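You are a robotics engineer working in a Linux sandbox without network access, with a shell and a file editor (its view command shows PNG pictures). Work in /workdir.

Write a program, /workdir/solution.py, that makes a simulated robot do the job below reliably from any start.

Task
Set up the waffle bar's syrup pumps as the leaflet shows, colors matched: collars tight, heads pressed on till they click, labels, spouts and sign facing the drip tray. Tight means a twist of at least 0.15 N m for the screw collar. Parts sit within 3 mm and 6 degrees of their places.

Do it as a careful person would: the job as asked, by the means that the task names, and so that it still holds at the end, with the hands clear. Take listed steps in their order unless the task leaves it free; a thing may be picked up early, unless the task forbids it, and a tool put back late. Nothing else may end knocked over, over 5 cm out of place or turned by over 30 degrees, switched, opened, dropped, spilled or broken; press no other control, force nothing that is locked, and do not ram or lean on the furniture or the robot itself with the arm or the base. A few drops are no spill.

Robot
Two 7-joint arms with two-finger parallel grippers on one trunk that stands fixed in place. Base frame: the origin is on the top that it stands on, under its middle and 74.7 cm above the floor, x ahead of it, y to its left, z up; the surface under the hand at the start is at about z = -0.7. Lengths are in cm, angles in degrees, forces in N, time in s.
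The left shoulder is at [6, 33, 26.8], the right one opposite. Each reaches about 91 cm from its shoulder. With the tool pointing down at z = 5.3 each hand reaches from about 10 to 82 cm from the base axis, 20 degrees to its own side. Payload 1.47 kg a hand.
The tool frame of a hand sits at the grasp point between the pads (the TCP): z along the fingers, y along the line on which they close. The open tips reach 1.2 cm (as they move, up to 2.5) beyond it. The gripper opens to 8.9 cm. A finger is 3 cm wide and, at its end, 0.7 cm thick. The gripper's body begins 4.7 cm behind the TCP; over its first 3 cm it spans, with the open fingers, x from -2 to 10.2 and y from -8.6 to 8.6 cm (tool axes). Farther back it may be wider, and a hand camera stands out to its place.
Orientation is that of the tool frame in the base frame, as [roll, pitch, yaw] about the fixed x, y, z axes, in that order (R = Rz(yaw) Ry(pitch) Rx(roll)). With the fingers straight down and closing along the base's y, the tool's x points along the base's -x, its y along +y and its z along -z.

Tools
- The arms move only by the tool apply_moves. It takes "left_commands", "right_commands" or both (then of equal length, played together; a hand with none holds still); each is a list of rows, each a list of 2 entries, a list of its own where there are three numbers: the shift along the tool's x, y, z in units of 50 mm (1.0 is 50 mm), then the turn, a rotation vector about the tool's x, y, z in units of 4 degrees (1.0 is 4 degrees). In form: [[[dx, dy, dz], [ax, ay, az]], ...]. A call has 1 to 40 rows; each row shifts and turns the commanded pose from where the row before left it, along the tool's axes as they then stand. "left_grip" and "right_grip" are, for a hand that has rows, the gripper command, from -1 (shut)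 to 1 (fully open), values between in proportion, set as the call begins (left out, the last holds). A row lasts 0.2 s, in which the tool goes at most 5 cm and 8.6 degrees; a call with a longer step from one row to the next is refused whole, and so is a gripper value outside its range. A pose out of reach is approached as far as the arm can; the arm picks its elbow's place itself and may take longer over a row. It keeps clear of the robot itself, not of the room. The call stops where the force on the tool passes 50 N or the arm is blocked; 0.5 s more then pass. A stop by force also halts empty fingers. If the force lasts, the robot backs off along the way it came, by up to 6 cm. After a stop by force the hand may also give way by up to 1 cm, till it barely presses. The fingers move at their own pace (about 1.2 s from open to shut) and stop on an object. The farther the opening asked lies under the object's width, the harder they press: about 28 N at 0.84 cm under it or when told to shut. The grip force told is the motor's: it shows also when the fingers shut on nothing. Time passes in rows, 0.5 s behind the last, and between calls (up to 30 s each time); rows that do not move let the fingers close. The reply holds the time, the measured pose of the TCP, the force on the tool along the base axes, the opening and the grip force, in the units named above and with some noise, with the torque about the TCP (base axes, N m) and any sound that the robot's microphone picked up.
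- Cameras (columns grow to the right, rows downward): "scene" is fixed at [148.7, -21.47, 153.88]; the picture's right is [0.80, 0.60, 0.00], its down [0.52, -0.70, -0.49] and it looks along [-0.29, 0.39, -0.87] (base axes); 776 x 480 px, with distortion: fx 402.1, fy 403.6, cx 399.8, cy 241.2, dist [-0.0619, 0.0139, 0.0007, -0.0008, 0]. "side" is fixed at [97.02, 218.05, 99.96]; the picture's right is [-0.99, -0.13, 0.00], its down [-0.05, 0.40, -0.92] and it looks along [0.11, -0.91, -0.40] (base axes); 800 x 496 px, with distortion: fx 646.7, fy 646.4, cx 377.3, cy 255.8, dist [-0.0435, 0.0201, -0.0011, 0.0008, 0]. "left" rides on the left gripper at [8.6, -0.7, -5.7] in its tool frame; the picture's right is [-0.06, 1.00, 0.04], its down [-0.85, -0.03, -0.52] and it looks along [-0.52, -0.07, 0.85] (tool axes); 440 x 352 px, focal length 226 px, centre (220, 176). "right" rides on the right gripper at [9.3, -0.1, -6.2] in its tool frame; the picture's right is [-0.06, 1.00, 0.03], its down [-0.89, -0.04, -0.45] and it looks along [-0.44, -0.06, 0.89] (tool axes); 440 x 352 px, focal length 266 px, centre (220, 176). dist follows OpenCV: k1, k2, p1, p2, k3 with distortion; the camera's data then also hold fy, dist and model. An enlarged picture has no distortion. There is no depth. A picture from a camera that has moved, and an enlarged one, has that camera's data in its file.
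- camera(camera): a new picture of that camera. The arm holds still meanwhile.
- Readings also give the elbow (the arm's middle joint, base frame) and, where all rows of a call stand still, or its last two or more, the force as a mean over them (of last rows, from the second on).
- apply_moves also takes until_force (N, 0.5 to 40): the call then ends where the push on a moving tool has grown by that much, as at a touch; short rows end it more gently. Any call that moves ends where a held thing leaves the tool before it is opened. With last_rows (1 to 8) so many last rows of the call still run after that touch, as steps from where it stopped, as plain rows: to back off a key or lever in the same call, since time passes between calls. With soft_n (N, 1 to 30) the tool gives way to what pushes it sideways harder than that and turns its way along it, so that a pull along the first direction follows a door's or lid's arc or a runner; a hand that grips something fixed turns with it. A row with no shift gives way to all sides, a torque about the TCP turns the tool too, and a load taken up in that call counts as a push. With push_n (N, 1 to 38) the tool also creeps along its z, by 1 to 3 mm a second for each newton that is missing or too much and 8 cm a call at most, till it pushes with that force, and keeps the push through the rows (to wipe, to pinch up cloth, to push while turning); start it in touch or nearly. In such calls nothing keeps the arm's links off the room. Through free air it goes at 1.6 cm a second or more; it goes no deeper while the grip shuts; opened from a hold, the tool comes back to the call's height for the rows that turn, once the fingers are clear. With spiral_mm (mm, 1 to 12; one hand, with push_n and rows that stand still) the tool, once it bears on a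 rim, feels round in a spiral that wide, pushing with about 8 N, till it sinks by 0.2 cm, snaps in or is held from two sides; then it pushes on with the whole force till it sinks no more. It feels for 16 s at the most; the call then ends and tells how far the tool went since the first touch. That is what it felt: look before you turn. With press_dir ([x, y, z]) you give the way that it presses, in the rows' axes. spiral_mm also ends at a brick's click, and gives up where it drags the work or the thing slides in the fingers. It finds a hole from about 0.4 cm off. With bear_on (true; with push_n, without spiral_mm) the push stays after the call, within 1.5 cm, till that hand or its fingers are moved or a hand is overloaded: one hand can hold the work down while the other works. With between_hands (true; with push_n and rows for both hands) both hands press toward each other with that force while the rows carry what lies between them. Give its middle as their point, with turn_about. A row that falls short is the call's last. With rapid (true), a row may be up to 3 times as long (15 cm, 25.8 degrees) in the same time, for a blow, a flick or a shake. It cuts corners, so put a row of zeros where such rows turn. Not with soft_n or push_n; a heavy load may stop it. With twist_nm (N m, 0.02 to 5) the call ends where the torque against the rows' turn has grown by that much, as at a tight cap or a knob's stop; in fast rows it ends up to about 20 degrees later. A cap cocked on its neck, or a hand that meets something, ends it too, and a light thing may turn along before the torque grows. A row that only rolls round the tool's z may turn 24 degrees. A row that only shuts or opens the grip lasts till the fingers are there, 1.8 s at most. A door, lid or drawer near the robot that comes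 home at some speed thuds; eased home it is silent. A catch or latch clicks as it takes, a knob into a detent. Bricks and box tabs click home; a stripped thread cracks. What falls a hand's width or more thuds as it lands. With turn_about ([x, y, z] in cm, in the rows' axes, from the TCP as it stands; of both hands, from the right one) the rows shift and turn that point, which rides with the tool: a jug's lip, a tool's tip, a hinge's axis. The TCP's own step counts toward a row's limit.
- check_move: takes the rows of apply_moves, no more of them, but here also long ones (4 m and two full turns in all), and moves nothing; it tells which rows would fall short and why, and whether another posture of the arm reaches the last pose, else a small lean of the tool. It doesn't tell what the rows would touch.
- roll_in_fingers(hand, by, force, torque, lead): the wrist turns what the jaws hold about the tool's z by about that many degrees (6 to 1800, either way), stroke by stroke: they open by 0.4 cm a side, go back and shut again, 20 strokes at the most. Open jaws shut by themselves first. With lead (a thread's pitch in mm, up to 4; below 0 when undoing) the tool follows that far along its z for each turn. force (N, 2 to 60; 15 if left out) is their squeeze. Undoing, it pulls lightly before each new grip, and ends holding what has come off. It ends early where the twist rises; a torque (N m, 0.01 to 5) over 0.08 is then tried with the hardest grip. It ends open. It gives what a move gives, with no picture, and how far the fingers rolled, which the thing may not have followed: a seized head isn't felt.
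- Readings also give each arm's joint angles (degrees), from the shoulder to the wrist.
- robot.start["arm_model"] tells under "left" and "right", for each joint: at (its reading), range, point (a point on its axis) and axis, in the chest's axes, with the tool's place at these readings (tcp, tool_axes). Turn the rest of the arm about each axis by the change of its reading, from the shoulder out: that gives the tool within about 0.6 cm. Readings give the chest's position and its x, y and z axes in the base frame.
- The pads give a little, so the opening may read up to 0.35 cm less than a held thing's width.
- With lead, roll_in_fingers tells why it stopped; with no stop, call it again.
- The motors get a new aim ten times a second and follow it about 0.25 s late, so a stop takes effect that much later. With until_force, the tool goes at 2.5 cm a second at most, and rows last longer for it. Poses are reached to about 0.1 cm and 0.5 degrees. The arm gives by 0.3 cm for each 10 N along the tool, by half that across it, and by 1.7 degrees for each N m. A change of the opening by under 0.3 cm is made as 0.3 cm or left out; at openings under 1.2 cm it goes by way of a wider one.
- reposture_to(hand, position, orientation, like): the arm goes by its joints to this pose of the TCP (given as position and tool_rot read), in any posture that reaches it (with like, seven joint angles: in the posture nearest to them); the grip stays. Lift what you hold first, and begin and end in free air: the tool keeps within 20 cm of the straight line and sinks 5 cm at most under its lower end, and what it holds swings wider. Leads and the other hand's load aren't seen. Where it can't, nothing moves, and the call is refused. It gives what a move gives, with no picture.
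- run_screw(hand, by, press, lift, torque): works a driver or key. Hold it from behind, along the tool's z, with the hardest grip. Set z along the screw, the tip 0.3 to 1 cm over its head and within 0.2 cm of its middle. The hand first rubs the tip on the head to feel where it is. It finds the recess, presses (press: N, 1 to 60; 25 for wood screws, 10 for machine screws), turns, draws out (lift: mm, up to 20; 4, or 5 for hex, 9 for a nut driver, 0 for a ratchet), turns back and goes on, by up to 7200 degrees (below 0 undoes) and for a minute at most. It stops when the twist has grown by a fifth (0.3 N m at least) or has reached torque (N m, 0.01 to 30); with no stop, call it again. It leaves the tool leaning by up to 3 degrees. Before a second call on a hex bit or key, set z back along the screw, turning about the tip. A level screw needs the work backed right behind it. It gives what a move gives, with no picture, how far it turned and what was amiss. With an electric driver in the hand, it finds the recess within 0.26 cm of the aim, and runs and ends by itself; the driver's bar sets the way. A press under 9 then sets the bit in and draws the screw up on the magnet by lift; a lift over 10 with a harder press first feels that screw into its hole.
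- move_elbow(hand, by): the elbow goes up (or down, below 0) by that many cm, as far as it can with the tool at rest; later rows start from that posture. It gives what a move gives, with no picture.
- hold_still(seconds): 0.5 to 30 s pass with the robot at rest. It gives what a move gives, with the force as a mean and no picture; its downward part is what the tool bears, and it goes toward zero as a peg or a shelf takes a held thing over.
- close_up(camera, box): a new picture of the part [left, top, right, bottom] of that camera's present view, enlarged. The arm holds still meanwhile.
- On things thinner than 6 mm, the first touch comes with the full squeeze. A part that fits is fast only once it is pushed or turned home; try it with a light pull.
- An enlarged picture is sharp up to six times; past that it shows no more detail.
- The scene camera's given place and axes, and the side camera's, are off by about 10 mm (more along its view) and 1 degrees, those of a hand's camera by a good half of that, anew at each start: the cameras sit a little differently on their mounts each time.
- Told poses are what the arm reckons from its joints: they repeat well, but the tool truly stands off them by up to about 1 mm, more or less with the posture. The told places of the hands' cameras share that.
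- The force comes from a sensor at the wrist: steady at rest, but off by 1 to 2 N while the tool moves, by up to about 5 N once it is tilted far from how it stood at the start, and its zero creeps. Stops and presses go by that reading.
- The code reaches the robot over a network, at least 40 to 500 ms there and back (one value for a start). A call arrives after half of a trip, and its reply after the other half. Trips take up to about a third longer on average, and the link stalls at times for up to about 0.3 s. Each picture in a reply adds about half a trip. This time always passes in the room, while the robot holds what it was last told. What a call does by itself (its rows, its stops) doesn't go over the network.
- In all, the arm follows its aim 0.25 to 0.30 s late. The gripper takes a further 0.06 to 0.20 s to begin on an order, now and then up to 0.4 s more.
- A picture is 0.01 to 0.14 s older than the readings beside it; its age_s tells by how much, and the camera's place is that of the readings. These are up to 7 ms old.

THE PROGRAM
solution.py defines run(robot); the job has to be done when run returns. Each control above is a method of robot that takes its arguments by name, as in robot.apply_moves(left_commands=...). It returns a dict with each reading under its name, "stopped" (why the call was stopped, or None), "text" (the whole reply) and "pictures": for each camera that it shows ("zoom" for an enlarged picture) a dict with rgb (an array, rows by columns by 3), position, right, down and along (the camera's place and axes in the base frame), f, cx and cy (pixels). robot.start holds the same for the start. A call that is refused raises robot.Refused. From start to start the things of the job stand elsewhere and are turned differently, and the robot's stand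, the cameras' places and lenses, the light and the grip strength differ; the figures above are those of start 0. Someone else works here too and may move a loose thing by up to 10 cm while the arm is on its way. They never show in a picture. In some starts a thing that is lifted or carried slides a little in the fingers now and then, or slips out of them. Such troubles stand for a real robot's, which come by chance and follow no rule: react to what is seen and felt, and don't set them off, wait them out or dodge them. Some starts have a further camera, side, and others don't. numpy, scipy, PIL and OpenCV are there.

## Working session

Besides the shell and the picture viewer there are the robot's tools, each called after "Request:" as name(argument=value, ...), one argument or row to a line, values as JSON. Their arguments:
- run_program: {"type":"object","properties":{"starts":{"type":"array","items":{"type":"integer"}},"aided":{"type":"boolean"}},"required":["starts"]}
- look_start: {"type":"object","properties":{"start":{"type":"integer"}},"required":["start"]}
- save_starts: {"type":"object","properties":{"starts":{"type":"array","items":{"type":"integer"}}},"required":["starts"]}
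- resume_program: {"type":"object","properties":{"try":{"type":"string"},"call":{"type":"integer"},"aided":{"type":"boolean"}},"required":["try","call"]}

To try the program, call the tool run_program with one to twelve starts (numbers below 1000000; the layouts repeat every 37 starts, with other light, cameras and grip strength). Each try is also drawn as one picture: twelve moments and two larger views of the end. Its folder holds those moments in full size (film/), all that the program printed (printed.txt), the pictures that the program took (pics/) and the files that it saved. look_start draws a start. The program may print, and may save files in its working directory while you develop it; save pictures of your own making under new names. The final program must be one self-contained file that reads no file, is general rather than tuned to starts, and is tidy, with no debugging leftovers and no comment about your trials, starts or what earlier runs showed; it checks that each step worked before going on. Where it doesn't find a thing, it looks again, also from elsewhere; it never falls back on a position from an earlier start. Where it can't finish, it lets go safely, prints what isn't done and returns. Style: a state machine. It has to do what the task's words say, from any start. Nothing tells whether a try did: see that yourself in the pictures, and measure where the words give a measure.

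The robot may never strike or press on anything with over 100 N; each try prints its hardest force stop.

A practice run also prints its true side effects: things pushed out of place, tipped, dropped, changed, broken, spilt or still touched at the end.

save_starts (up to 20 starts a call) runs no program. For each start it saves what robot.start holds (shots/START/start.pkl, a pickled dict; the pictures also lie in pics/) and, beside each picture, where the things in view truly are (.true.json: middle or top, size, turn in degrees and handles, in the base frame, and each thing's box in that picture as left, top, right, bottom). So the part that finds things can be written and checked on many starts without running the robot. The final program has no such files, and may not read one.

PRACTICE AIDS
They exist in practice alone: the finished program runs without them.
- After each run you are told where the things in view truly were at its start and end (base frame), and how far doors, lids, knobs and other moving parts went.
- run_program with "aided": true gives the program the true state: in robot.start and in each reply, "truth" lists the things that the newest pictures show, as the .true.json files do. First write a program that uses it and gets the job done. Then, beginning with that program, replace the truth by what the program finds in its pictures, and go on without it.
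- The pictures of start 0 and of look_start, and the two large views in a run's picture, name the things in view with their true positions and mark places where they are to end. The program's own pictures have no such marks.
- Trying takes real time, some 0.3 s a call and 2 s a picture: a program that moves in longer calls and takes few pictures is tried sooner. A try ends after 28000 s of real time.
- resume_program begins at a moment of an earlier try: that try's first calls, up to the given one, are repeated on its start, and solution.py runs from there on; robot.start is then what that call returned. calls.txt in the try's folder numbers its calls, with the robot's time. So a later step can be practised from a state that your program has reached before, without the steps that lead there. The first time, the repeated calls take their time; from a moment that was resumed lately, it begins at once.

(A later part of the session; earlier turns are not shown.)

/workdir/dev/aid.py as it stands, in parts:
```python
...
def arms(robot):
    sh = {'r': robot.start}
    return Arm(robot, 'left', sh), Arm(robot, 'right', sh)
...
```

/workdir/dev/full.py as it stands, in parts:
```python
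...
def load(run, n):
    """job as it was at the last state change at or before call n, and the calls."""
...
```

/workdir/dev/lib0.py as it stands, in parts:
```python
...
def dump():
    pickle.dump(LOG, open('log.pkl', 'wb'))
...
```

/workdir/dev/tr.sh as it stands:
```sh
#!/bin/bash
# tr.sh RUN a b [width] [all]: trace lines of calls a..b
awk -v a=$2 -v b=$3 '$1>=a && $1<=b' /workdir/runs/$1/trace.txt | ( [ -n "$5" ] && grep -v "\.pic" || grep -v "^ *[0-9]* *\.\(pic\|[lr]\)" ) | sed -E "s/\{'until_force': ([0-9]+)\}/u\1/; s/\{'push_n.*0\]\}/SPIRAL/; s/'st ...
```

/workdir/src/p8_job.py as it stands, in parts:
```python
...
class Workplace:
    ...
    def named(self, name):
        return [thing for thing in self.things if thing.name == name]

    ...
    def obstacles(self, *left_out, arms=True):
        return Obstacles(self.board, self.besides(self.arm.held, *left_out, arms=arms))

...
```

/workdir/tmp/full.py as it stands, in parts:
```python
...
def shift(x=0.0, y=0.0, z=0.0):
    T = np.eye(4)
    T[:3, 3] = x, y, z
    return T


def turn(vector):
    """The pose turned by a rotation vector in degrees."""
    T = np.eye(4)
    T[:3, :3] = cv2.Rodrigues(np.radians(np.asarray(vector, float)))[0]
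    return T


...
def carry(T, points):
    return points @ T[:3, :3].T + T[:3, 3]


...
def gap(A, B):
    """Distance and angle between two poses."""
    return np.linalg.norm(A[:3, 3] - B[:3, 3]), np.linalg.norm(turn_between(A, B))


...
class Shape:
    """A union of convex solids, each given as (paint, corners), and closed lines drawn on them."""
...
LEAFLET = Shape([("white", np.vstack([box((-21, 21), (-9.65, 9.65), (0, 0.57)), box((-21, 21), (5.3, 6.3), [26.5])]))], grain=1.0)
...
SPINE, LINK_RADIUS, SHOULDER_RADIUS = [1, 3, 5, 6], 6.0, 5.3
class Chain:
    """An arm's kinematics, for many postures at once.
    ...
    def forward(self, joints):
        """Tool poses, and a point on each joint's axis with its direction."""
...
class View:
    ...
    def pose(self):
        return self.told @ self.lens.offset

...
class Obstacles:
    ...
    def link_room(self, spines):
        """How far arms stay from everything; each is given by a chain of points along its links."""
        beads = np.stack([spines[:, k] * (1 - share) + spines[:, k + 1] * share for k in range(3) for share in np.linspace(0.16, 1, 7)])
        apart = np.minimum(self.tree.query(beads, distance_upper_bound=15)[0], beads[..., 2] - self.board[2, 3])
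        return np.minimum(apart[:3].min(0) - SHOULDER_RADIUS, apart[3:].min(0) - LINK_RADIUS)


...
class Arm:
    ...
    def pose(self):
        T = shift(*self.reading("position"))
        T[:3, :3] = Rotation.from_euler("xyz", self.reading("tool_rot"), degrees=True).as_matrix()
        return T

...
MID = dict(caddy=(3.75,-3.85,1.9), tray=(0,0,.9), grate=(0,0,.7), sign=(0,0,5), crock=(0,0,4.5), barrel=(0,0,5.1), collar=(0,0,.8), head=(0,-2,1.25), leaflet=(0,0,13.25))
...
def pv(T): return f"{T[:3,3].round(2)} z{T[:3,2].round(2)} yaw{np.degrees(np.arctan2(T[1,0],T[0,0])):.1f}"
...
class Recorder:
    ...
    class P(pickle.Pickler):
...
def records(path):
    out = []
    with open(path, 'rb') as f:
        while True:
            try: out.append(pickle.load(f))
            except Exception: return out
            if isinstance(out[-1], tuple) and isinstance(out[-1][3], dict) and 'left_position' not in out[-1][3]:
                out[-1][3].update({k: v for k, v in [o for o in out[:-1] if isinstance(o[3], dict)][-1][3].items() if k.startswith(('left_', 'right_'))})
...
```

```bash
cd /workdir && dev/tr.sh 029_start262 614 630 220 all; cat > dev/t_x.py <<'E'
from dev.full import *
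job,calls,st=load('029_start262',618)
arm=job.arms[1]; job.arm=arm; O=job.obstacles(); L=job.named('leaflet')[0]
print(pv(L.pose),arm.chain.shy,job.arms[0].pose[:3,3])
print([t for c in calls.values() if isinstance(c[3],dict) for t in c[3].get('truth') or [] if 'leaflet' in t['name']][:1])
tree=cKDTree(carry(L.pose,L.shape.skin))
for n in range(616,630):
    r=calls[n][3]
    if calls[n][1]=='close_up': continue
    j=np.array(r['left_joint angles']); _,P,_=arm.chain.forward(j[None]); sp=P[:,SPINE]
    beads=np.stack([sp[0,k]*(1-s)+sp[0,k+1]*s for k in range(2) for s in np.linspace(0,1,8)])
    print(n,j,r['left_elbow'],O.link_room(sp).round(1),tree.query(beads)[0].round(1)[:10])
print(sp, carry(L.pose,L.shape.corners)[-4:])
E
OMP_NUM_THREADS=1 python -m dev.t_x
```

```text
 615 .l repos 0 [37.27, -11.3, 24.75] [178.0, 13.9, -100.7] F [0.1, -0.2, 1.0] w 8.89 
 617 caddy 2 share 0.64 [0.03 0.03] 0.2 stray 0.10 ERR[0.05 -0. 0.01] tilt 0.0/0 yaw 88.0
 617 search head blue [0.91] [37.05 -6.25 13.07] z[-0. 0.05 1. ] yaw87.6 ERR[0.04 0.03 0.03] tilt 2.9/1 yaw 88.0 0.1s
 617 refine head [37.06 -6.2 13.07] z[-0. 0. 1.] yaw88.3 ERR[0.06 0.04 0.02] tilt 0.0/1 yaw 88.0
 617 misfit [0.14 0.01 0.38]
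 617 == choose [blue head] left 2005s
 617 == locate [red head] left 2005s
 618 .l repos 0 [63.18, 12.02, 14.29] [178.1, 13.6, -100.9] F [0.2, -0.6, 0.8] w 8.89 
 620 .l repos 0 [59.35, 24.49, 14.33] [178.1, 13.9, 139.4] F [0.0, -0.3, 0.7] w 8.89 
 622 !l repos 0 [70.9, 23.91, 14.33] [178.0, 13.9, 39.0] F [0.3, 0.5, 0.9] w 8.89 {'the left upper arm leant on something, up to 14 N': ''}
 623 search head red [1.02, 0.45] [63.2 19.33 0.7 ] z[-0.01 0.03 1. ] yaw90.2 ERR[-0.01 -0.02 -0.03] tilt 2.0/0 yaw 90.0 1.1s
 623 refine head [63.19 19.38 0.71] z[-0. 0. 1.] yaw90.3 ERR[-0.01 -0.01 -0.04] tilt 0.0/0 yaw 90.0
 623 misfit [31. 12.35 2.34]
 623 == plan [red head] left 2016s
 623 plan_pick left 0.0 [63.19 19.38 4.04] z[0. -0. -1.] yaw0.3 4.98 0.1s
 623 == pick [red head] left 2016s
 624 !l apply 1 {'left_grip': 0.12} [70.92, 23.9, 14.37] [177.9, 13.9, 38.7] F [0.5, 0.6, 0.7] w 4.99 {'the left upper arm leant on something, up to 8 N': ''}
 625 !l apply 1 [70.9, 23.91, 14.76] [178.0, 14.0, 38.7] F [0.3, 0.3, 0.8] w 4.99 {'the left upper arm leant on something, up to 9 N': ''}
 626 !l repos 0 [63.17, 19.38, 14.38] [-180.0, -0.2, 0.1] F [0.0, 0.1, 1.2] w 4.99 {'the left upper arm leant on something, up to 9 N': ''}
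 627 .l apply 13 u10 [63.18, 19.38, 7.98] [-180.0, -0.1, 0.2] F [0.2, 0.0, 0.9] w 4.99 
 628 fit pick 1 share 0.63 [0.06 0. -0. ] 0.2
 628 fit pick 3 share 0.47 [0. -0.01 0.02] 1.9
 628 refine head [63.2 19.38 0.71] z[-0. 0. 1.] yaw90.4 ERR[-0. -0.01 -0.04] tilt 0.0/0 yaw 90.0
 629 .l apply 1 {'left_grip': 0.12} [63.19, 19.37, 8.03] [-180.0, -0.1, 0.2] F [0.3, 0.1, 0.8] w 4.99 
 630 .l apply 1 [63.19, 19.37, 8.02] [-180.0, -0.1, 0.2] F [0.4, 0.1, 0.8] w 4.99 
[16.93  1.34  0.27] z[0. 0. 1.] yaw90.6 9.0 [ 35.98 -57.99  29.94]
[{'name': 'syrup bar leaflet', 'centre': [17.1, 1.3, 13.2], 'size': [42.0, 19.3, 26.5], 'yaw': 91.0, 'tilt': 0, 'foot_top_z': [-0.1, 26.4]}]
618 [ 27.4  35.6  -3.7  81.3 -11.4  68.7 -71.7] [25.09, 23.51, 47.59] [4.8] [11.7 10.2 10.  11.5 14.1 17.5 21.1 24.9 24.9 26.7]
620 [ 14.8  11.5  -7.4 121.6  13.   34.8 137.4] [16.8, 30.91, 54.5] [6.6] [11.7 11.8 13.1 15.4 18.5 22.  25.7 29.5 29.5 28.2]
622 [ 10.2  53.5 -13.3  50.9  21.2  86.3  37.4] [32.39, 29.48, 40.09] [5.2] [11.7 10.5 10.7 12.4 15.1 18.4 22.1 25.9 25.9 30. ]
624 [ 10.2  53.6 -13.2  50.7  21.2  86.5  37.1] [32.39, 29.48, 40.09] [5.2] [11.7 10.5 10.7 12.4 15.1 18.4 22.1 25.9 25.9 30. ]
625 [ 10.1  53.6 -13.2  50.   21.1  87.2  37.3] [32.39, 29.48, 40.09] [5.2] [11.7 10.5 10.7 12.4 15.1 18.4 22.1 25.9 25.9 30. ]
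626 [13.7 26.9 -0.3 95.1  0.1 57.9 13.4] [23.4, 28.8, 50.6] [5.8] [11.7 11.1 11.7 13.7 16.6 20.  23.6 27.4 27.4 28.2]
627 [13.6 32.  -0.3 98.2  0.2 49.7 13.5] [25.39, 28.31, 48.89] [5.5] [11.7 10.9 11.3 13.2 16.  19.4 23.  26.9 26.9 27.5]
629 [13.6 32.  -0.3 98.2  0.2 49.7 13.5] [25.39, 28.31, 48.89] [5.5] [11.7 10.9 11.3 13.2 16.  19.4 23.  26.9 26.9 27.5]
[[[ 5.99 33.   26.81]
  [25.42 28.34 48.88]
  [55.76 21.19 32.68]
  [63.17 19.46 23.  ]]] [[ 11.85 -19.72  26.77]
 [ 10.85 -19.73  26.77]
 [ 11.4   22.28  26.77]
 [ 10.4   22.27  26.77]]
```

```bash
cd /workdir && grep -c "leant" runs/0*/trace.txt | grep -v ":0"; cat > dev/t_lean.py <<'E'
from dev.full import *
from dev.truth import things as tthings
D=[]
for f in sorted(glob.glob('runs/02[6-9]*')+glob.glob('runs/03*')):
    R=records(f+'/calls.pkl'); st=R[0][3]
    S=records(f+'/states.pkl')
    ls=[t for c in R if isinstance(c[3],dict) for t in c[3].get('truth') or [] if 'leaflet' in t['name']]
    if not ls: continue
    poses=[shift(*t['centre'])@turn(t['yaw']*Z)@shift(*-np.array(MID['leaflet'])) for t in (ls[0],ls[-1])]
    for side in ('left','right'):
        ch=Chain(st['arm_model'][side],st['chest position'],st['chest axes'])
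        C=[c for c in R if isinstance(c[3],dict) and c[1]!='close_up']
        J=np.array([c[3][side+'_joint angles'] for c in C]); _,P,A=ch.forward(J)
        D.append(dict(run=f[5:],side=side,n=[c[0] for c in C],J=J,P=P,A=A,lean=np.array([any(side in k and 'leant' in k for k in c[3]) for c in C]),pose=poses[0],moved=gap(*poses)))
pickle.dump(D,open('tmp/lean.pkl','wb'))
E
OMP_NUM_THREADS=1 timeout 570 python -m dev.t_lean
```

```text
runs/018_start0/trace.txt:1
runs/022_start112/trace.txt:1
runs/026_start166/trace.txt:1
runs/026_start167/trace.txt:1
runs/027_start210/trace.txt:6
runs/029_start262/trace.txt:4
```

```bash
cd /workdir && ls runs/029_start262/film | head -30; python - <<'E'
import cv2
a=cv2.imread('/workdir/shots/3/pics/000_scene.png'); print(a.shape)
import glob
b=cv2.imread('/workdir/shots/0/pics/000_side.png')
a=cv2.resize(a[0:260,130:480],None,fx=2.4,fy=2.4,interpolation=cv2.INTER_CUBIC); b=cv2.resize(b[0:260,480:780],None,fx=2.4,fy=2.4,interpolation=cv2.INTER_CUBIC)
import numpy as np
cv2.imwrite('/workdir/tmp/m.png',np.hstack([a,b]))
E
```

```text
00_0s.png
01_38s.png
02_106s.png
03_158s.png
04_228s.png
05_318s.png
06_401s.png
07_555s.png
08_815s.png
09_1051s.png
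10_1232s.png
11_1367s.png
(480, 776, 3)
```

View /workdir/tmp/m.png

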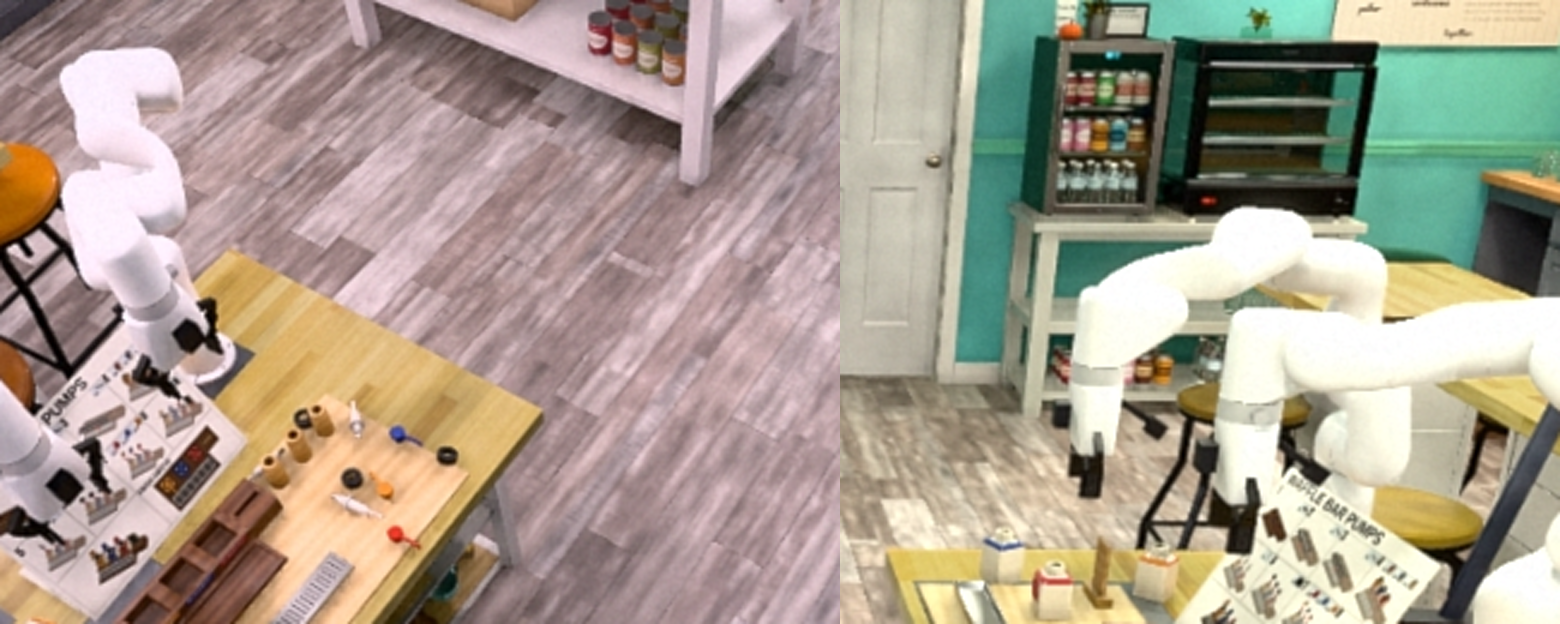

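```bash
cd /workdir && cat > dev/t_x.py <<'E'
from dev.full import *
D=pickle.load(open('tmp/lean.pkl','rb'))
fine=Shape([("white",LEAFLET.corners)],grain=0.4)
for a,b in ((8.5,0.01),(8.5,12),(8.5,19),(8.5,25)):
    out=[]
    for d in D:
        tree=cKDTree(carry(d['pose'],fine.skin)); P,A=d['P'],d['A']
        sg=-np.sign(P[0,0,1])*np.sign(A[np.argmin(np.abs(d['J'][:,0])),1,1])
        h=P[:,1]+sg*a*A[:,1]; up=A[:,2]*np.sign(A[0,2,2]); e=P[:,1]+b*up if b>1 else h
        dist=np.min([tree.query(h*(1-s)+e*s)[0] for s in np.linspace(0,1,12)],0)
        L=d['lean']
        if L.any() or dist.min()<6.1 or d['moved'][0]>.15: out.append(f"{d['run'][-3:]}{d['side'][0]} sg{sg:.0f} lean{dist[L].round(1)} free{np.sort(dist[~L])[:3].round(1)} j{d['J'][dist.argmin(),:2].round(0)} moved {d['moved'][0]:.1f}")
    print(a,b,*out,sep='\n   ')
E
OMP_NUM_THREADS=1 python -m dev.t_x
```

```text
8.5
   0.01
   149l sg-1 lean[] free[4.2 4.2 4.2] j[-38. -17.] moved 0.0
   150l sg-1 lean[] free[2.9 2.9 2.9] j[-51.  -4.] moved 0.7
   150r sg1 lean[] free[11. 11. 11.] j[-15. -31.] moved 0.7
   151l sg-1 lean[] free[4.5 4.5 4.5] j[-39. -17.] moved 0.0
   158l sg-1 lean[] free[4.1 4.1 4.1] j[-39. -17.] moved 0.1
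   162l sg-1 lean[] free[6. 6. 6.] j[-39. -17.] moved 0.0
   165r sg1 lean[] free[4.6 5.  5. ] j[-44. -34.] moved 0.0
   166l sg-1 lean[4.3] free[4.3 4.3 4.3] j[-41.   3.] moved 0.1
   167l sg-1 lean[8.9] free[5.1 5.1 5.1] j[-12. -17.] moved 1.4
   167r sg1 lean[] free[6. 6. 6.] j[-39. -17.] moved 1.4
   175l sg-1 lean[] free[3.5 3.6 3.9] j[-45. -29.] moved 0.4
   175r sg1 lean[] free[14. 14. 14.] j[-28.   5.] moved 0.4
   176r sg1 lean[] free[4.9 5.  5. ] j[-38.  -1.] moved 0.0
   182l sg-1 lean[] free[4.7 4.7 4.7] j[-30.   2.] moved 0.0
   196l sg-1 lean[] free[5.9 5.9 5.9] j[-23. -42.] moved 0.0
   196r sg1 lean[] free[5.8 6.  6.2] j[ 3. -4.] moved 0.0
   200l sg-1 lean[] free[5.7 5.7 5.7] j[ 4. 31.] moved 0.0
   204l sg-1 lean[] free[5.1 5.2 5.2] j[0. 9.] moved 0.0
   204r sg1 lean[] free[6.  6.  6.4] j[-33.  35.] moved 0.0
   209l sg-1 lean[] free[4.5 5.2 5.2] j[ 4. 15.] moved 3.4
   209r sg1 lean[] free[9.3 9.3 9.3] j[-39. -17.] moved 3.4
   210l sg-1 lean[ 9.9  9.9 10.1 10.1 10.1 10.1] free[6.  6.1 6.3] j[-2. -7.] moved 0.2
   210r sg1 lean[] free[12.2 12.2 12.3] j[-30.   5.] moved 0.2
   239r sg1 lean[] free[5.7 5.7 5.7] j[5. 5.] moved 0.0
   241l sg-1 lean[] free[5.1 5.1 5.1] j[-1. -2.] moved 0.0
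   246l sg-1 lean[] free[5.5 5.5 5.5] j[11. 31.] moved 0.0
   253r sg1 lean[] free[6.  6.  6.2] j[-5.  3.] moved 0.0
   254l sg-1 lean[] free[5.6 5.7 5.7] j[-21.  -8.] moved 0.0
   259l sg-1 lean[] free[5.7 5.7 5.8] j[-12. -63.] moved 0.0
   260l sg-1 lean[] free[5.8 5.8 5.9] j[ -7. -10.] moved 0.0
   261l sg-1 lean[] free[6.2 6.2 6.4] j[-5. -8.] moved 0.3
   261r sg1 lean[] free[9.8 9.8 9.9] j[-27.   6.] moved 0.3
   262l sg-1 lean[6.4 6.4 6.4 6.9] free[5.9 6.3 6.3] j[7. 3.] moved 0.0
   269l sg-1 lean[] free[4.9 4.9 5.2] j[ 6. 19.] moved 0.0
   278l sg-1 lean[] free[5.1 5.3 5.3] j[-3. -2.] moved 0.0
8.5
   12
   149l sg-1 lean[] free[4.2 4.2 4.2] j[-38. -17.] moved 0.0
   150l sg-1 lean[] free[2.9 2.9 2.9] j[-51.  -4.] moved 0.7
   150r sg1 lean[] free[11. 11. 11.] j[-15. -31.] moved 0.7
   151l sg-1 lean[] free[4.5 4.5 4.5] j[-39. -17.] moved 0.0
   158l sg-1 lean[] free[4.1 4.1 4.1] j[-39. -17.] moved 0.1
   162l sg-1 lean[] free[6. 6. 6.] j[-39. -17.] moved 0.0
   165r sg1 lean[] free[4.6 5.  5. ] j[-44. -34.] moved 0.0
   166l sg-1 lean[4.3] free[4.3 4.3 4.3] j[-41.   3.] moved 0.1
   167l sg-1 lean[8.9] free[5.1 5.1 5.1] j[-12. -17.] moved 1.4
   167r sg1 lean[] free[6. 6. 6.] j[-39. -17.] moved 1.4
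   175l sg-1 lean[] free[3.5 3.6 3.9] j[-45. -29.] moved 0.4
   175r sg1 lean[] free[14. 14. 14.] j[-28.   5.] moved 0.4
   176r sg1 lean[] free[4.9 5.  5. ] j[-38.  -1.] moved 0.0
   182l sg-1 lean[] free[4.7 4.7 4.7] j[-30.   2.] moved 0.0
   196l sg-1 lean[] free[5.9 5.9 5.9] j[-23. -42.] moved 0.0
   196r sg1 lean[] free[5.8 6.  6.2] j[ 3. -4.] moved 0.0
   200l sg-1 lean[] free[5.7 5.7 5.7] j[ 4. 31.] moved 0.0
   204l sg-1 lean[] free[5.1 5.2 5.2] j[0. 9.] moved 0.0
   204r sg1 lean[] free[6.  6.  6.4] j[-33.  35.] moved 0.0
   209l sg-1 lean[] free[4.5 4.8 4.8] j[ 4. 15.] moved 3.4
   209r sg1 lean[] free[9.3 9.3 9.3] j[-39. -17.] moved 3.4
   210l sg-1 lean[4.8 4.9 5.5 4.8 4.8 5.2] free[4.1 4.4 4.4] j[-2. 51.] moved 0.2
   210r sg1 lean[] free[12.2 12.2 12.3] j[-30.   5.] moved 0.2
   239r sg1 lean[] free[5.5 5.6 5.7] j[ 9. 53.] moved 0.0
   241l sg-1 lean[] free[5.1 5.1 5.1] j[-1. -2.] moved 0.0
   246l sg-1 lean[] free[5. 5. 5.] j[12. 41.] moved 0.0
   253r sg1 lean[] free[5.9 5.9 6. ] j[-1. 33.] moved 0.0
   254l sg-1 lean[] free[5.6 5.7 5.7] j[-21.  -8.] moved 0.0
   255r sg1 lean[] free[6.  6.  6.5] j[-0. 38.] moved 0.0
   259l sg-1 lean[] free[5.7 5.7 5.8] j[-12. -63.] moved 0.0
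   260l sg-1 lean[] free[5.7 5.7 5.8] j[-4. 47.] moved 0.0
   261l sg-1 lean[] free[5.2 5.2 5.7] j[-1. 52.] moved 0.3
   261r sg1 lean[] free[9.8 9.8 9.9] j[-27.   6.] moved 0.3
   262l sg-1 lean[5.6 5.6 5.6 6.7] free[5.9 6.  6. ] j[10. 54.] moved 0.0
   269l sg-1 lean[] free[4.9 4.9 5.2] j[ 6. 19.] moved 0.0
   278l sg-1 lean[] free[5.1 5.3 5.3] j[-3. -2.] moved 0.0
8.5
   19
   149l sg-1 lean[] free[4.2 4.2 4.2] j[-38. -17.] moved 0.0
   150l sg-1 lean[] free[2.9 2.9 2.9] j[-51.  -4.] moved 0.7
   150r sg1 lean[] free[11. 11. 11.] j[-15. -31.] moved 0.7
   151l sg-1 lean[] free[4.5 4.5 4.5] j[-39. -17.] moved 0.0
   158l sg-1 lean[] free[4.1 4.1 4.1] j[-39. -17.] moved 0.1
   162l sg-1 lean[] free[6. 6. 6.] j[-39. -17.] moved 0.0
   165r sg1 lean[] free[4.6 5.  5. ] j[-44. -34.] moved 0.0
   166l sg-1 lean[4.3] free[4.3 4.3 4.3] j[-41.   3.] moved 0.1
   167l sg-1 lean[8.9] free[5.1 5.1 5.1] j[-12. -17.] moved 1.4
   167r sg1 lean[] free[6. 6. 6.] j[-39. -17.] moved 1.4
   175l sg-1 lean[] free[3.5 3.6 3.9] j[-45. -29.] moved 0.4
   175r sg1 lean[] free[14. 14. 14.] j[-28.   5.] moved 0.4
   176r sg1 lean[] free[4.9 5.  5. ] j[-38.  -1.] moved 0.0
   182l sg-1 lean[] free[4.7 4.7 4.7] j[-30.   2.] moved 0.0
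   196l sg-1 lean[] free[5.9 5.9 5.9] j[-23. -42.] moved 0.0
   196r sg1 lean[] free[5.8 6.  6.2] j[ 3. -4.] moved 0.0
   200l sg-1 lean[] free[5.7 5.7 5.7] j[ 4. 31.] moved 0.0
   204l sg-1 lean[] free[5.1 5.2 5.2] j[0. 9.] moved 0.0
   204r sg1 lean[] free[6.  6.  6.4] j[-33.  35.] moved 0.0
   209l sg-1 lean[] free[4.5 4.6 4.6] j[ 4. 15.] moved 3.4
   209r sg1 lean[] free[9.3 9.3 9.3] j[-39. -17.] moved 3.4
   210l sg-1 lean[5.4 5.5 6.2 5.4 5.4 5.8] free[4.1 4.5 4.5] j[-2. 51.] moved 0.2
   210r sg1 lean[] free[12.2 12.2 12.3] j[-30.   5.] moved 0.2
   239r sg1 lean[] free[5.2 5.2 5.7] j[ 9. 53.] moved 0.0
   241l sg-1 lean[] free[5.1 5.1 5.1] j[-1. -2.] moved 0.0
   246l sg-1 lean[] free[4.8 4.8 4.8] j[16. 48.] moved 0.0
   253r sg1 lean[] free[5.9 5.9 6. ] j[-1. 33.] moved 0.0
   254l sg-1 lean[] free[5.6 5.7 5.7] j[-21.  -8.] moved 0.0
   255r sg1 lean[] free[6.  6.  6.5] j[-0. 38.] moved 0.0
   259l sg-1 lean[] free[5.7 5.7 5.8] j[-12. -63.] moved 0.0
   260l sg-1 lean[] free[5.5 5.5 5.6] j[-4. 47.] moved 0.0
   261l sg-1 lean[] free[4.9 4.9 5.5] j[-1. 52.] moved 0.3
   261r sg1 lean[] free[9.8 9.8 9.9] j[-27.   6.] moved 0.3
   262l sg-1 lean[5.2 5.1 5.1 6.6] free[5.8 5.8 5.8] j[10. 54.] moved 0.0
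   269l sg-1 lean[] free[4.9 4.9 5. ] j[ 6. 19.] moved 0.0
   278l sg-1 lean[] free[5.1 5.3 5.3] j[-3. -2.] moved 0.0
8.5
   25
   149l sg-1 lean[] free[4.2 4.2 4.2] j[-38. -17.] moved 0.0
   150l sg-1 lean[] free[2.9 2.9 2.9] j[-51.  -4.] moved 0.7
   150r sg1 lean[] free[11. 11. 11.] j[-15. -31.] moved 0.7
   151l sg-1 lean[] free[4.5 4.5 4.5] j[-39. -17.] moved 0.0
   158l sg-1 lean[] free[4.1 4.1 4.1] j[-39. -17.] moved 0.1
   162l sg-1 lean[] free[6. 6. 6.] j[-39. -17.] moved 0.0
   165r sg1 lean[] free[4.6 5.  5. ] j[-44. -34.] moved 0.0
   166l sg-1 lean[4.3] free[4.3 4.3 4.3] j[-41.   3.] moved 0.1
   167l sg-1 lean[8.9] free[5.1 5.1 5.1] j[-12. -17.] moved 1.4
   167r sg1 lean[] free[6. 6. 6.] j[-39. -17.] moved 1.4
   175l sg-1 lean[] free[3.5 3.6 3.9] j[-45. -29.] moved 0.4
   175r sg1 lean[] free[14. 14. 14.] j[-28.   5.] moved 0.4
   176r sg1 lean[] free[4.9 5.  5. ] j[-38.  -1.] moved 0.0
   182l sg-1 lean[] free[4.7 4.7 4.7] j[-30.   2.] moved 0.0
   196l sg-1 lean[] free[5.9 5.9 5.9] j[-23. -42.] moved 0.0
   196r sg1 lean[] free[5.8 6.  6.2] j[ 3. -4.] moved 0.0
   200l sg-1 lean[] free[5.7 5.7 5.7] j[ 4. 31.] moved 0.0
   204l sg-1 lean[] free[5.1 5.2 5.2] j[0. 9.] moved 0.0
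   204r sg1 lean[] free[6.  6.  6.4] j[-33.  35.] moved 0.0
   209l sg-1 lean[] free[4.5 4.6 4.6] j[ 4. 15.] moved 3.4
   209r sg1 lean[] free[9.3 9.3 9.3] j[-39. -17.] moved 3.4
   210l sg-1 lean[5.6 5.7 6.4 5.6 5.6 6.1] free[4.1 4.6 4.6] j[-2. 51.] moved 0.2
   210r sg1 lean[] free[12.2 12.2 12.3] j[-30.   5.] moved 0.2
   239r sg1 lean[] free[5.2 5.2 5.7] j[ 9. 53.] moved 0.0
   241l sg-1 lean[] free[5.1 5.1 5.1] j[-1. -2.] moved 0.0
   246l sg-1 lean[] free[4.7 4.7 4.8] j[16. 48.] moved 0.0
   253r sg1 lean[] free[5.8 5.8 5.9] j[-1. 33.] moved 0.0
   254l sg-1 lean[] free[5.6 5.7 5.7] j[-21.  -8.] moved 0.0
   255r sg1 lean[] free[6.  6.  6.5] j[-0. 38.] moved 0.0
   259l sg-1 lean[] free[5.7 5.7 5.8] j[-12. -63.] moved 0.0
   260l sg-1 lean[] free[5.4 5.4 5.5] j[-4. 47.] moved 0.0
   261l sg-1 lean[] free[4.8 4.8 5.5] j[-1. 52.] moved 0.3
   261r sg1 lean[] free[9.8 9.8 9.9] j[-27.   6.] moved 0.3
   262l sg-1 lean[5.  5.  5.  6.5] free[5.6 5.6 5.7] j[10. 54.] moved 0.0
   269l sg-1 lean[] free[4.9 4.9 4.9] j[17. 50.] moved 0.0
   278l sg-1 lean[] free[5.1 5.3 5.3] j[-3. -2.] moved 0.0
```

```bash
cd /workdir && ls && wc -l src/*.py
```

```text
__pycache__
dev
mk.sh
old
pics
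runs
shots
solution.py
src
start0
tmp
   95 src/p1_base.py
  159 src/p2_shapes.py
   69 src/p3_arm.py
  222 src/p4_sight.py
  211 src/p5_find.py
  188 src/p6_move.py
  172 src/p7_plan.py
  657 src/p8_job.py
 1773 total
```

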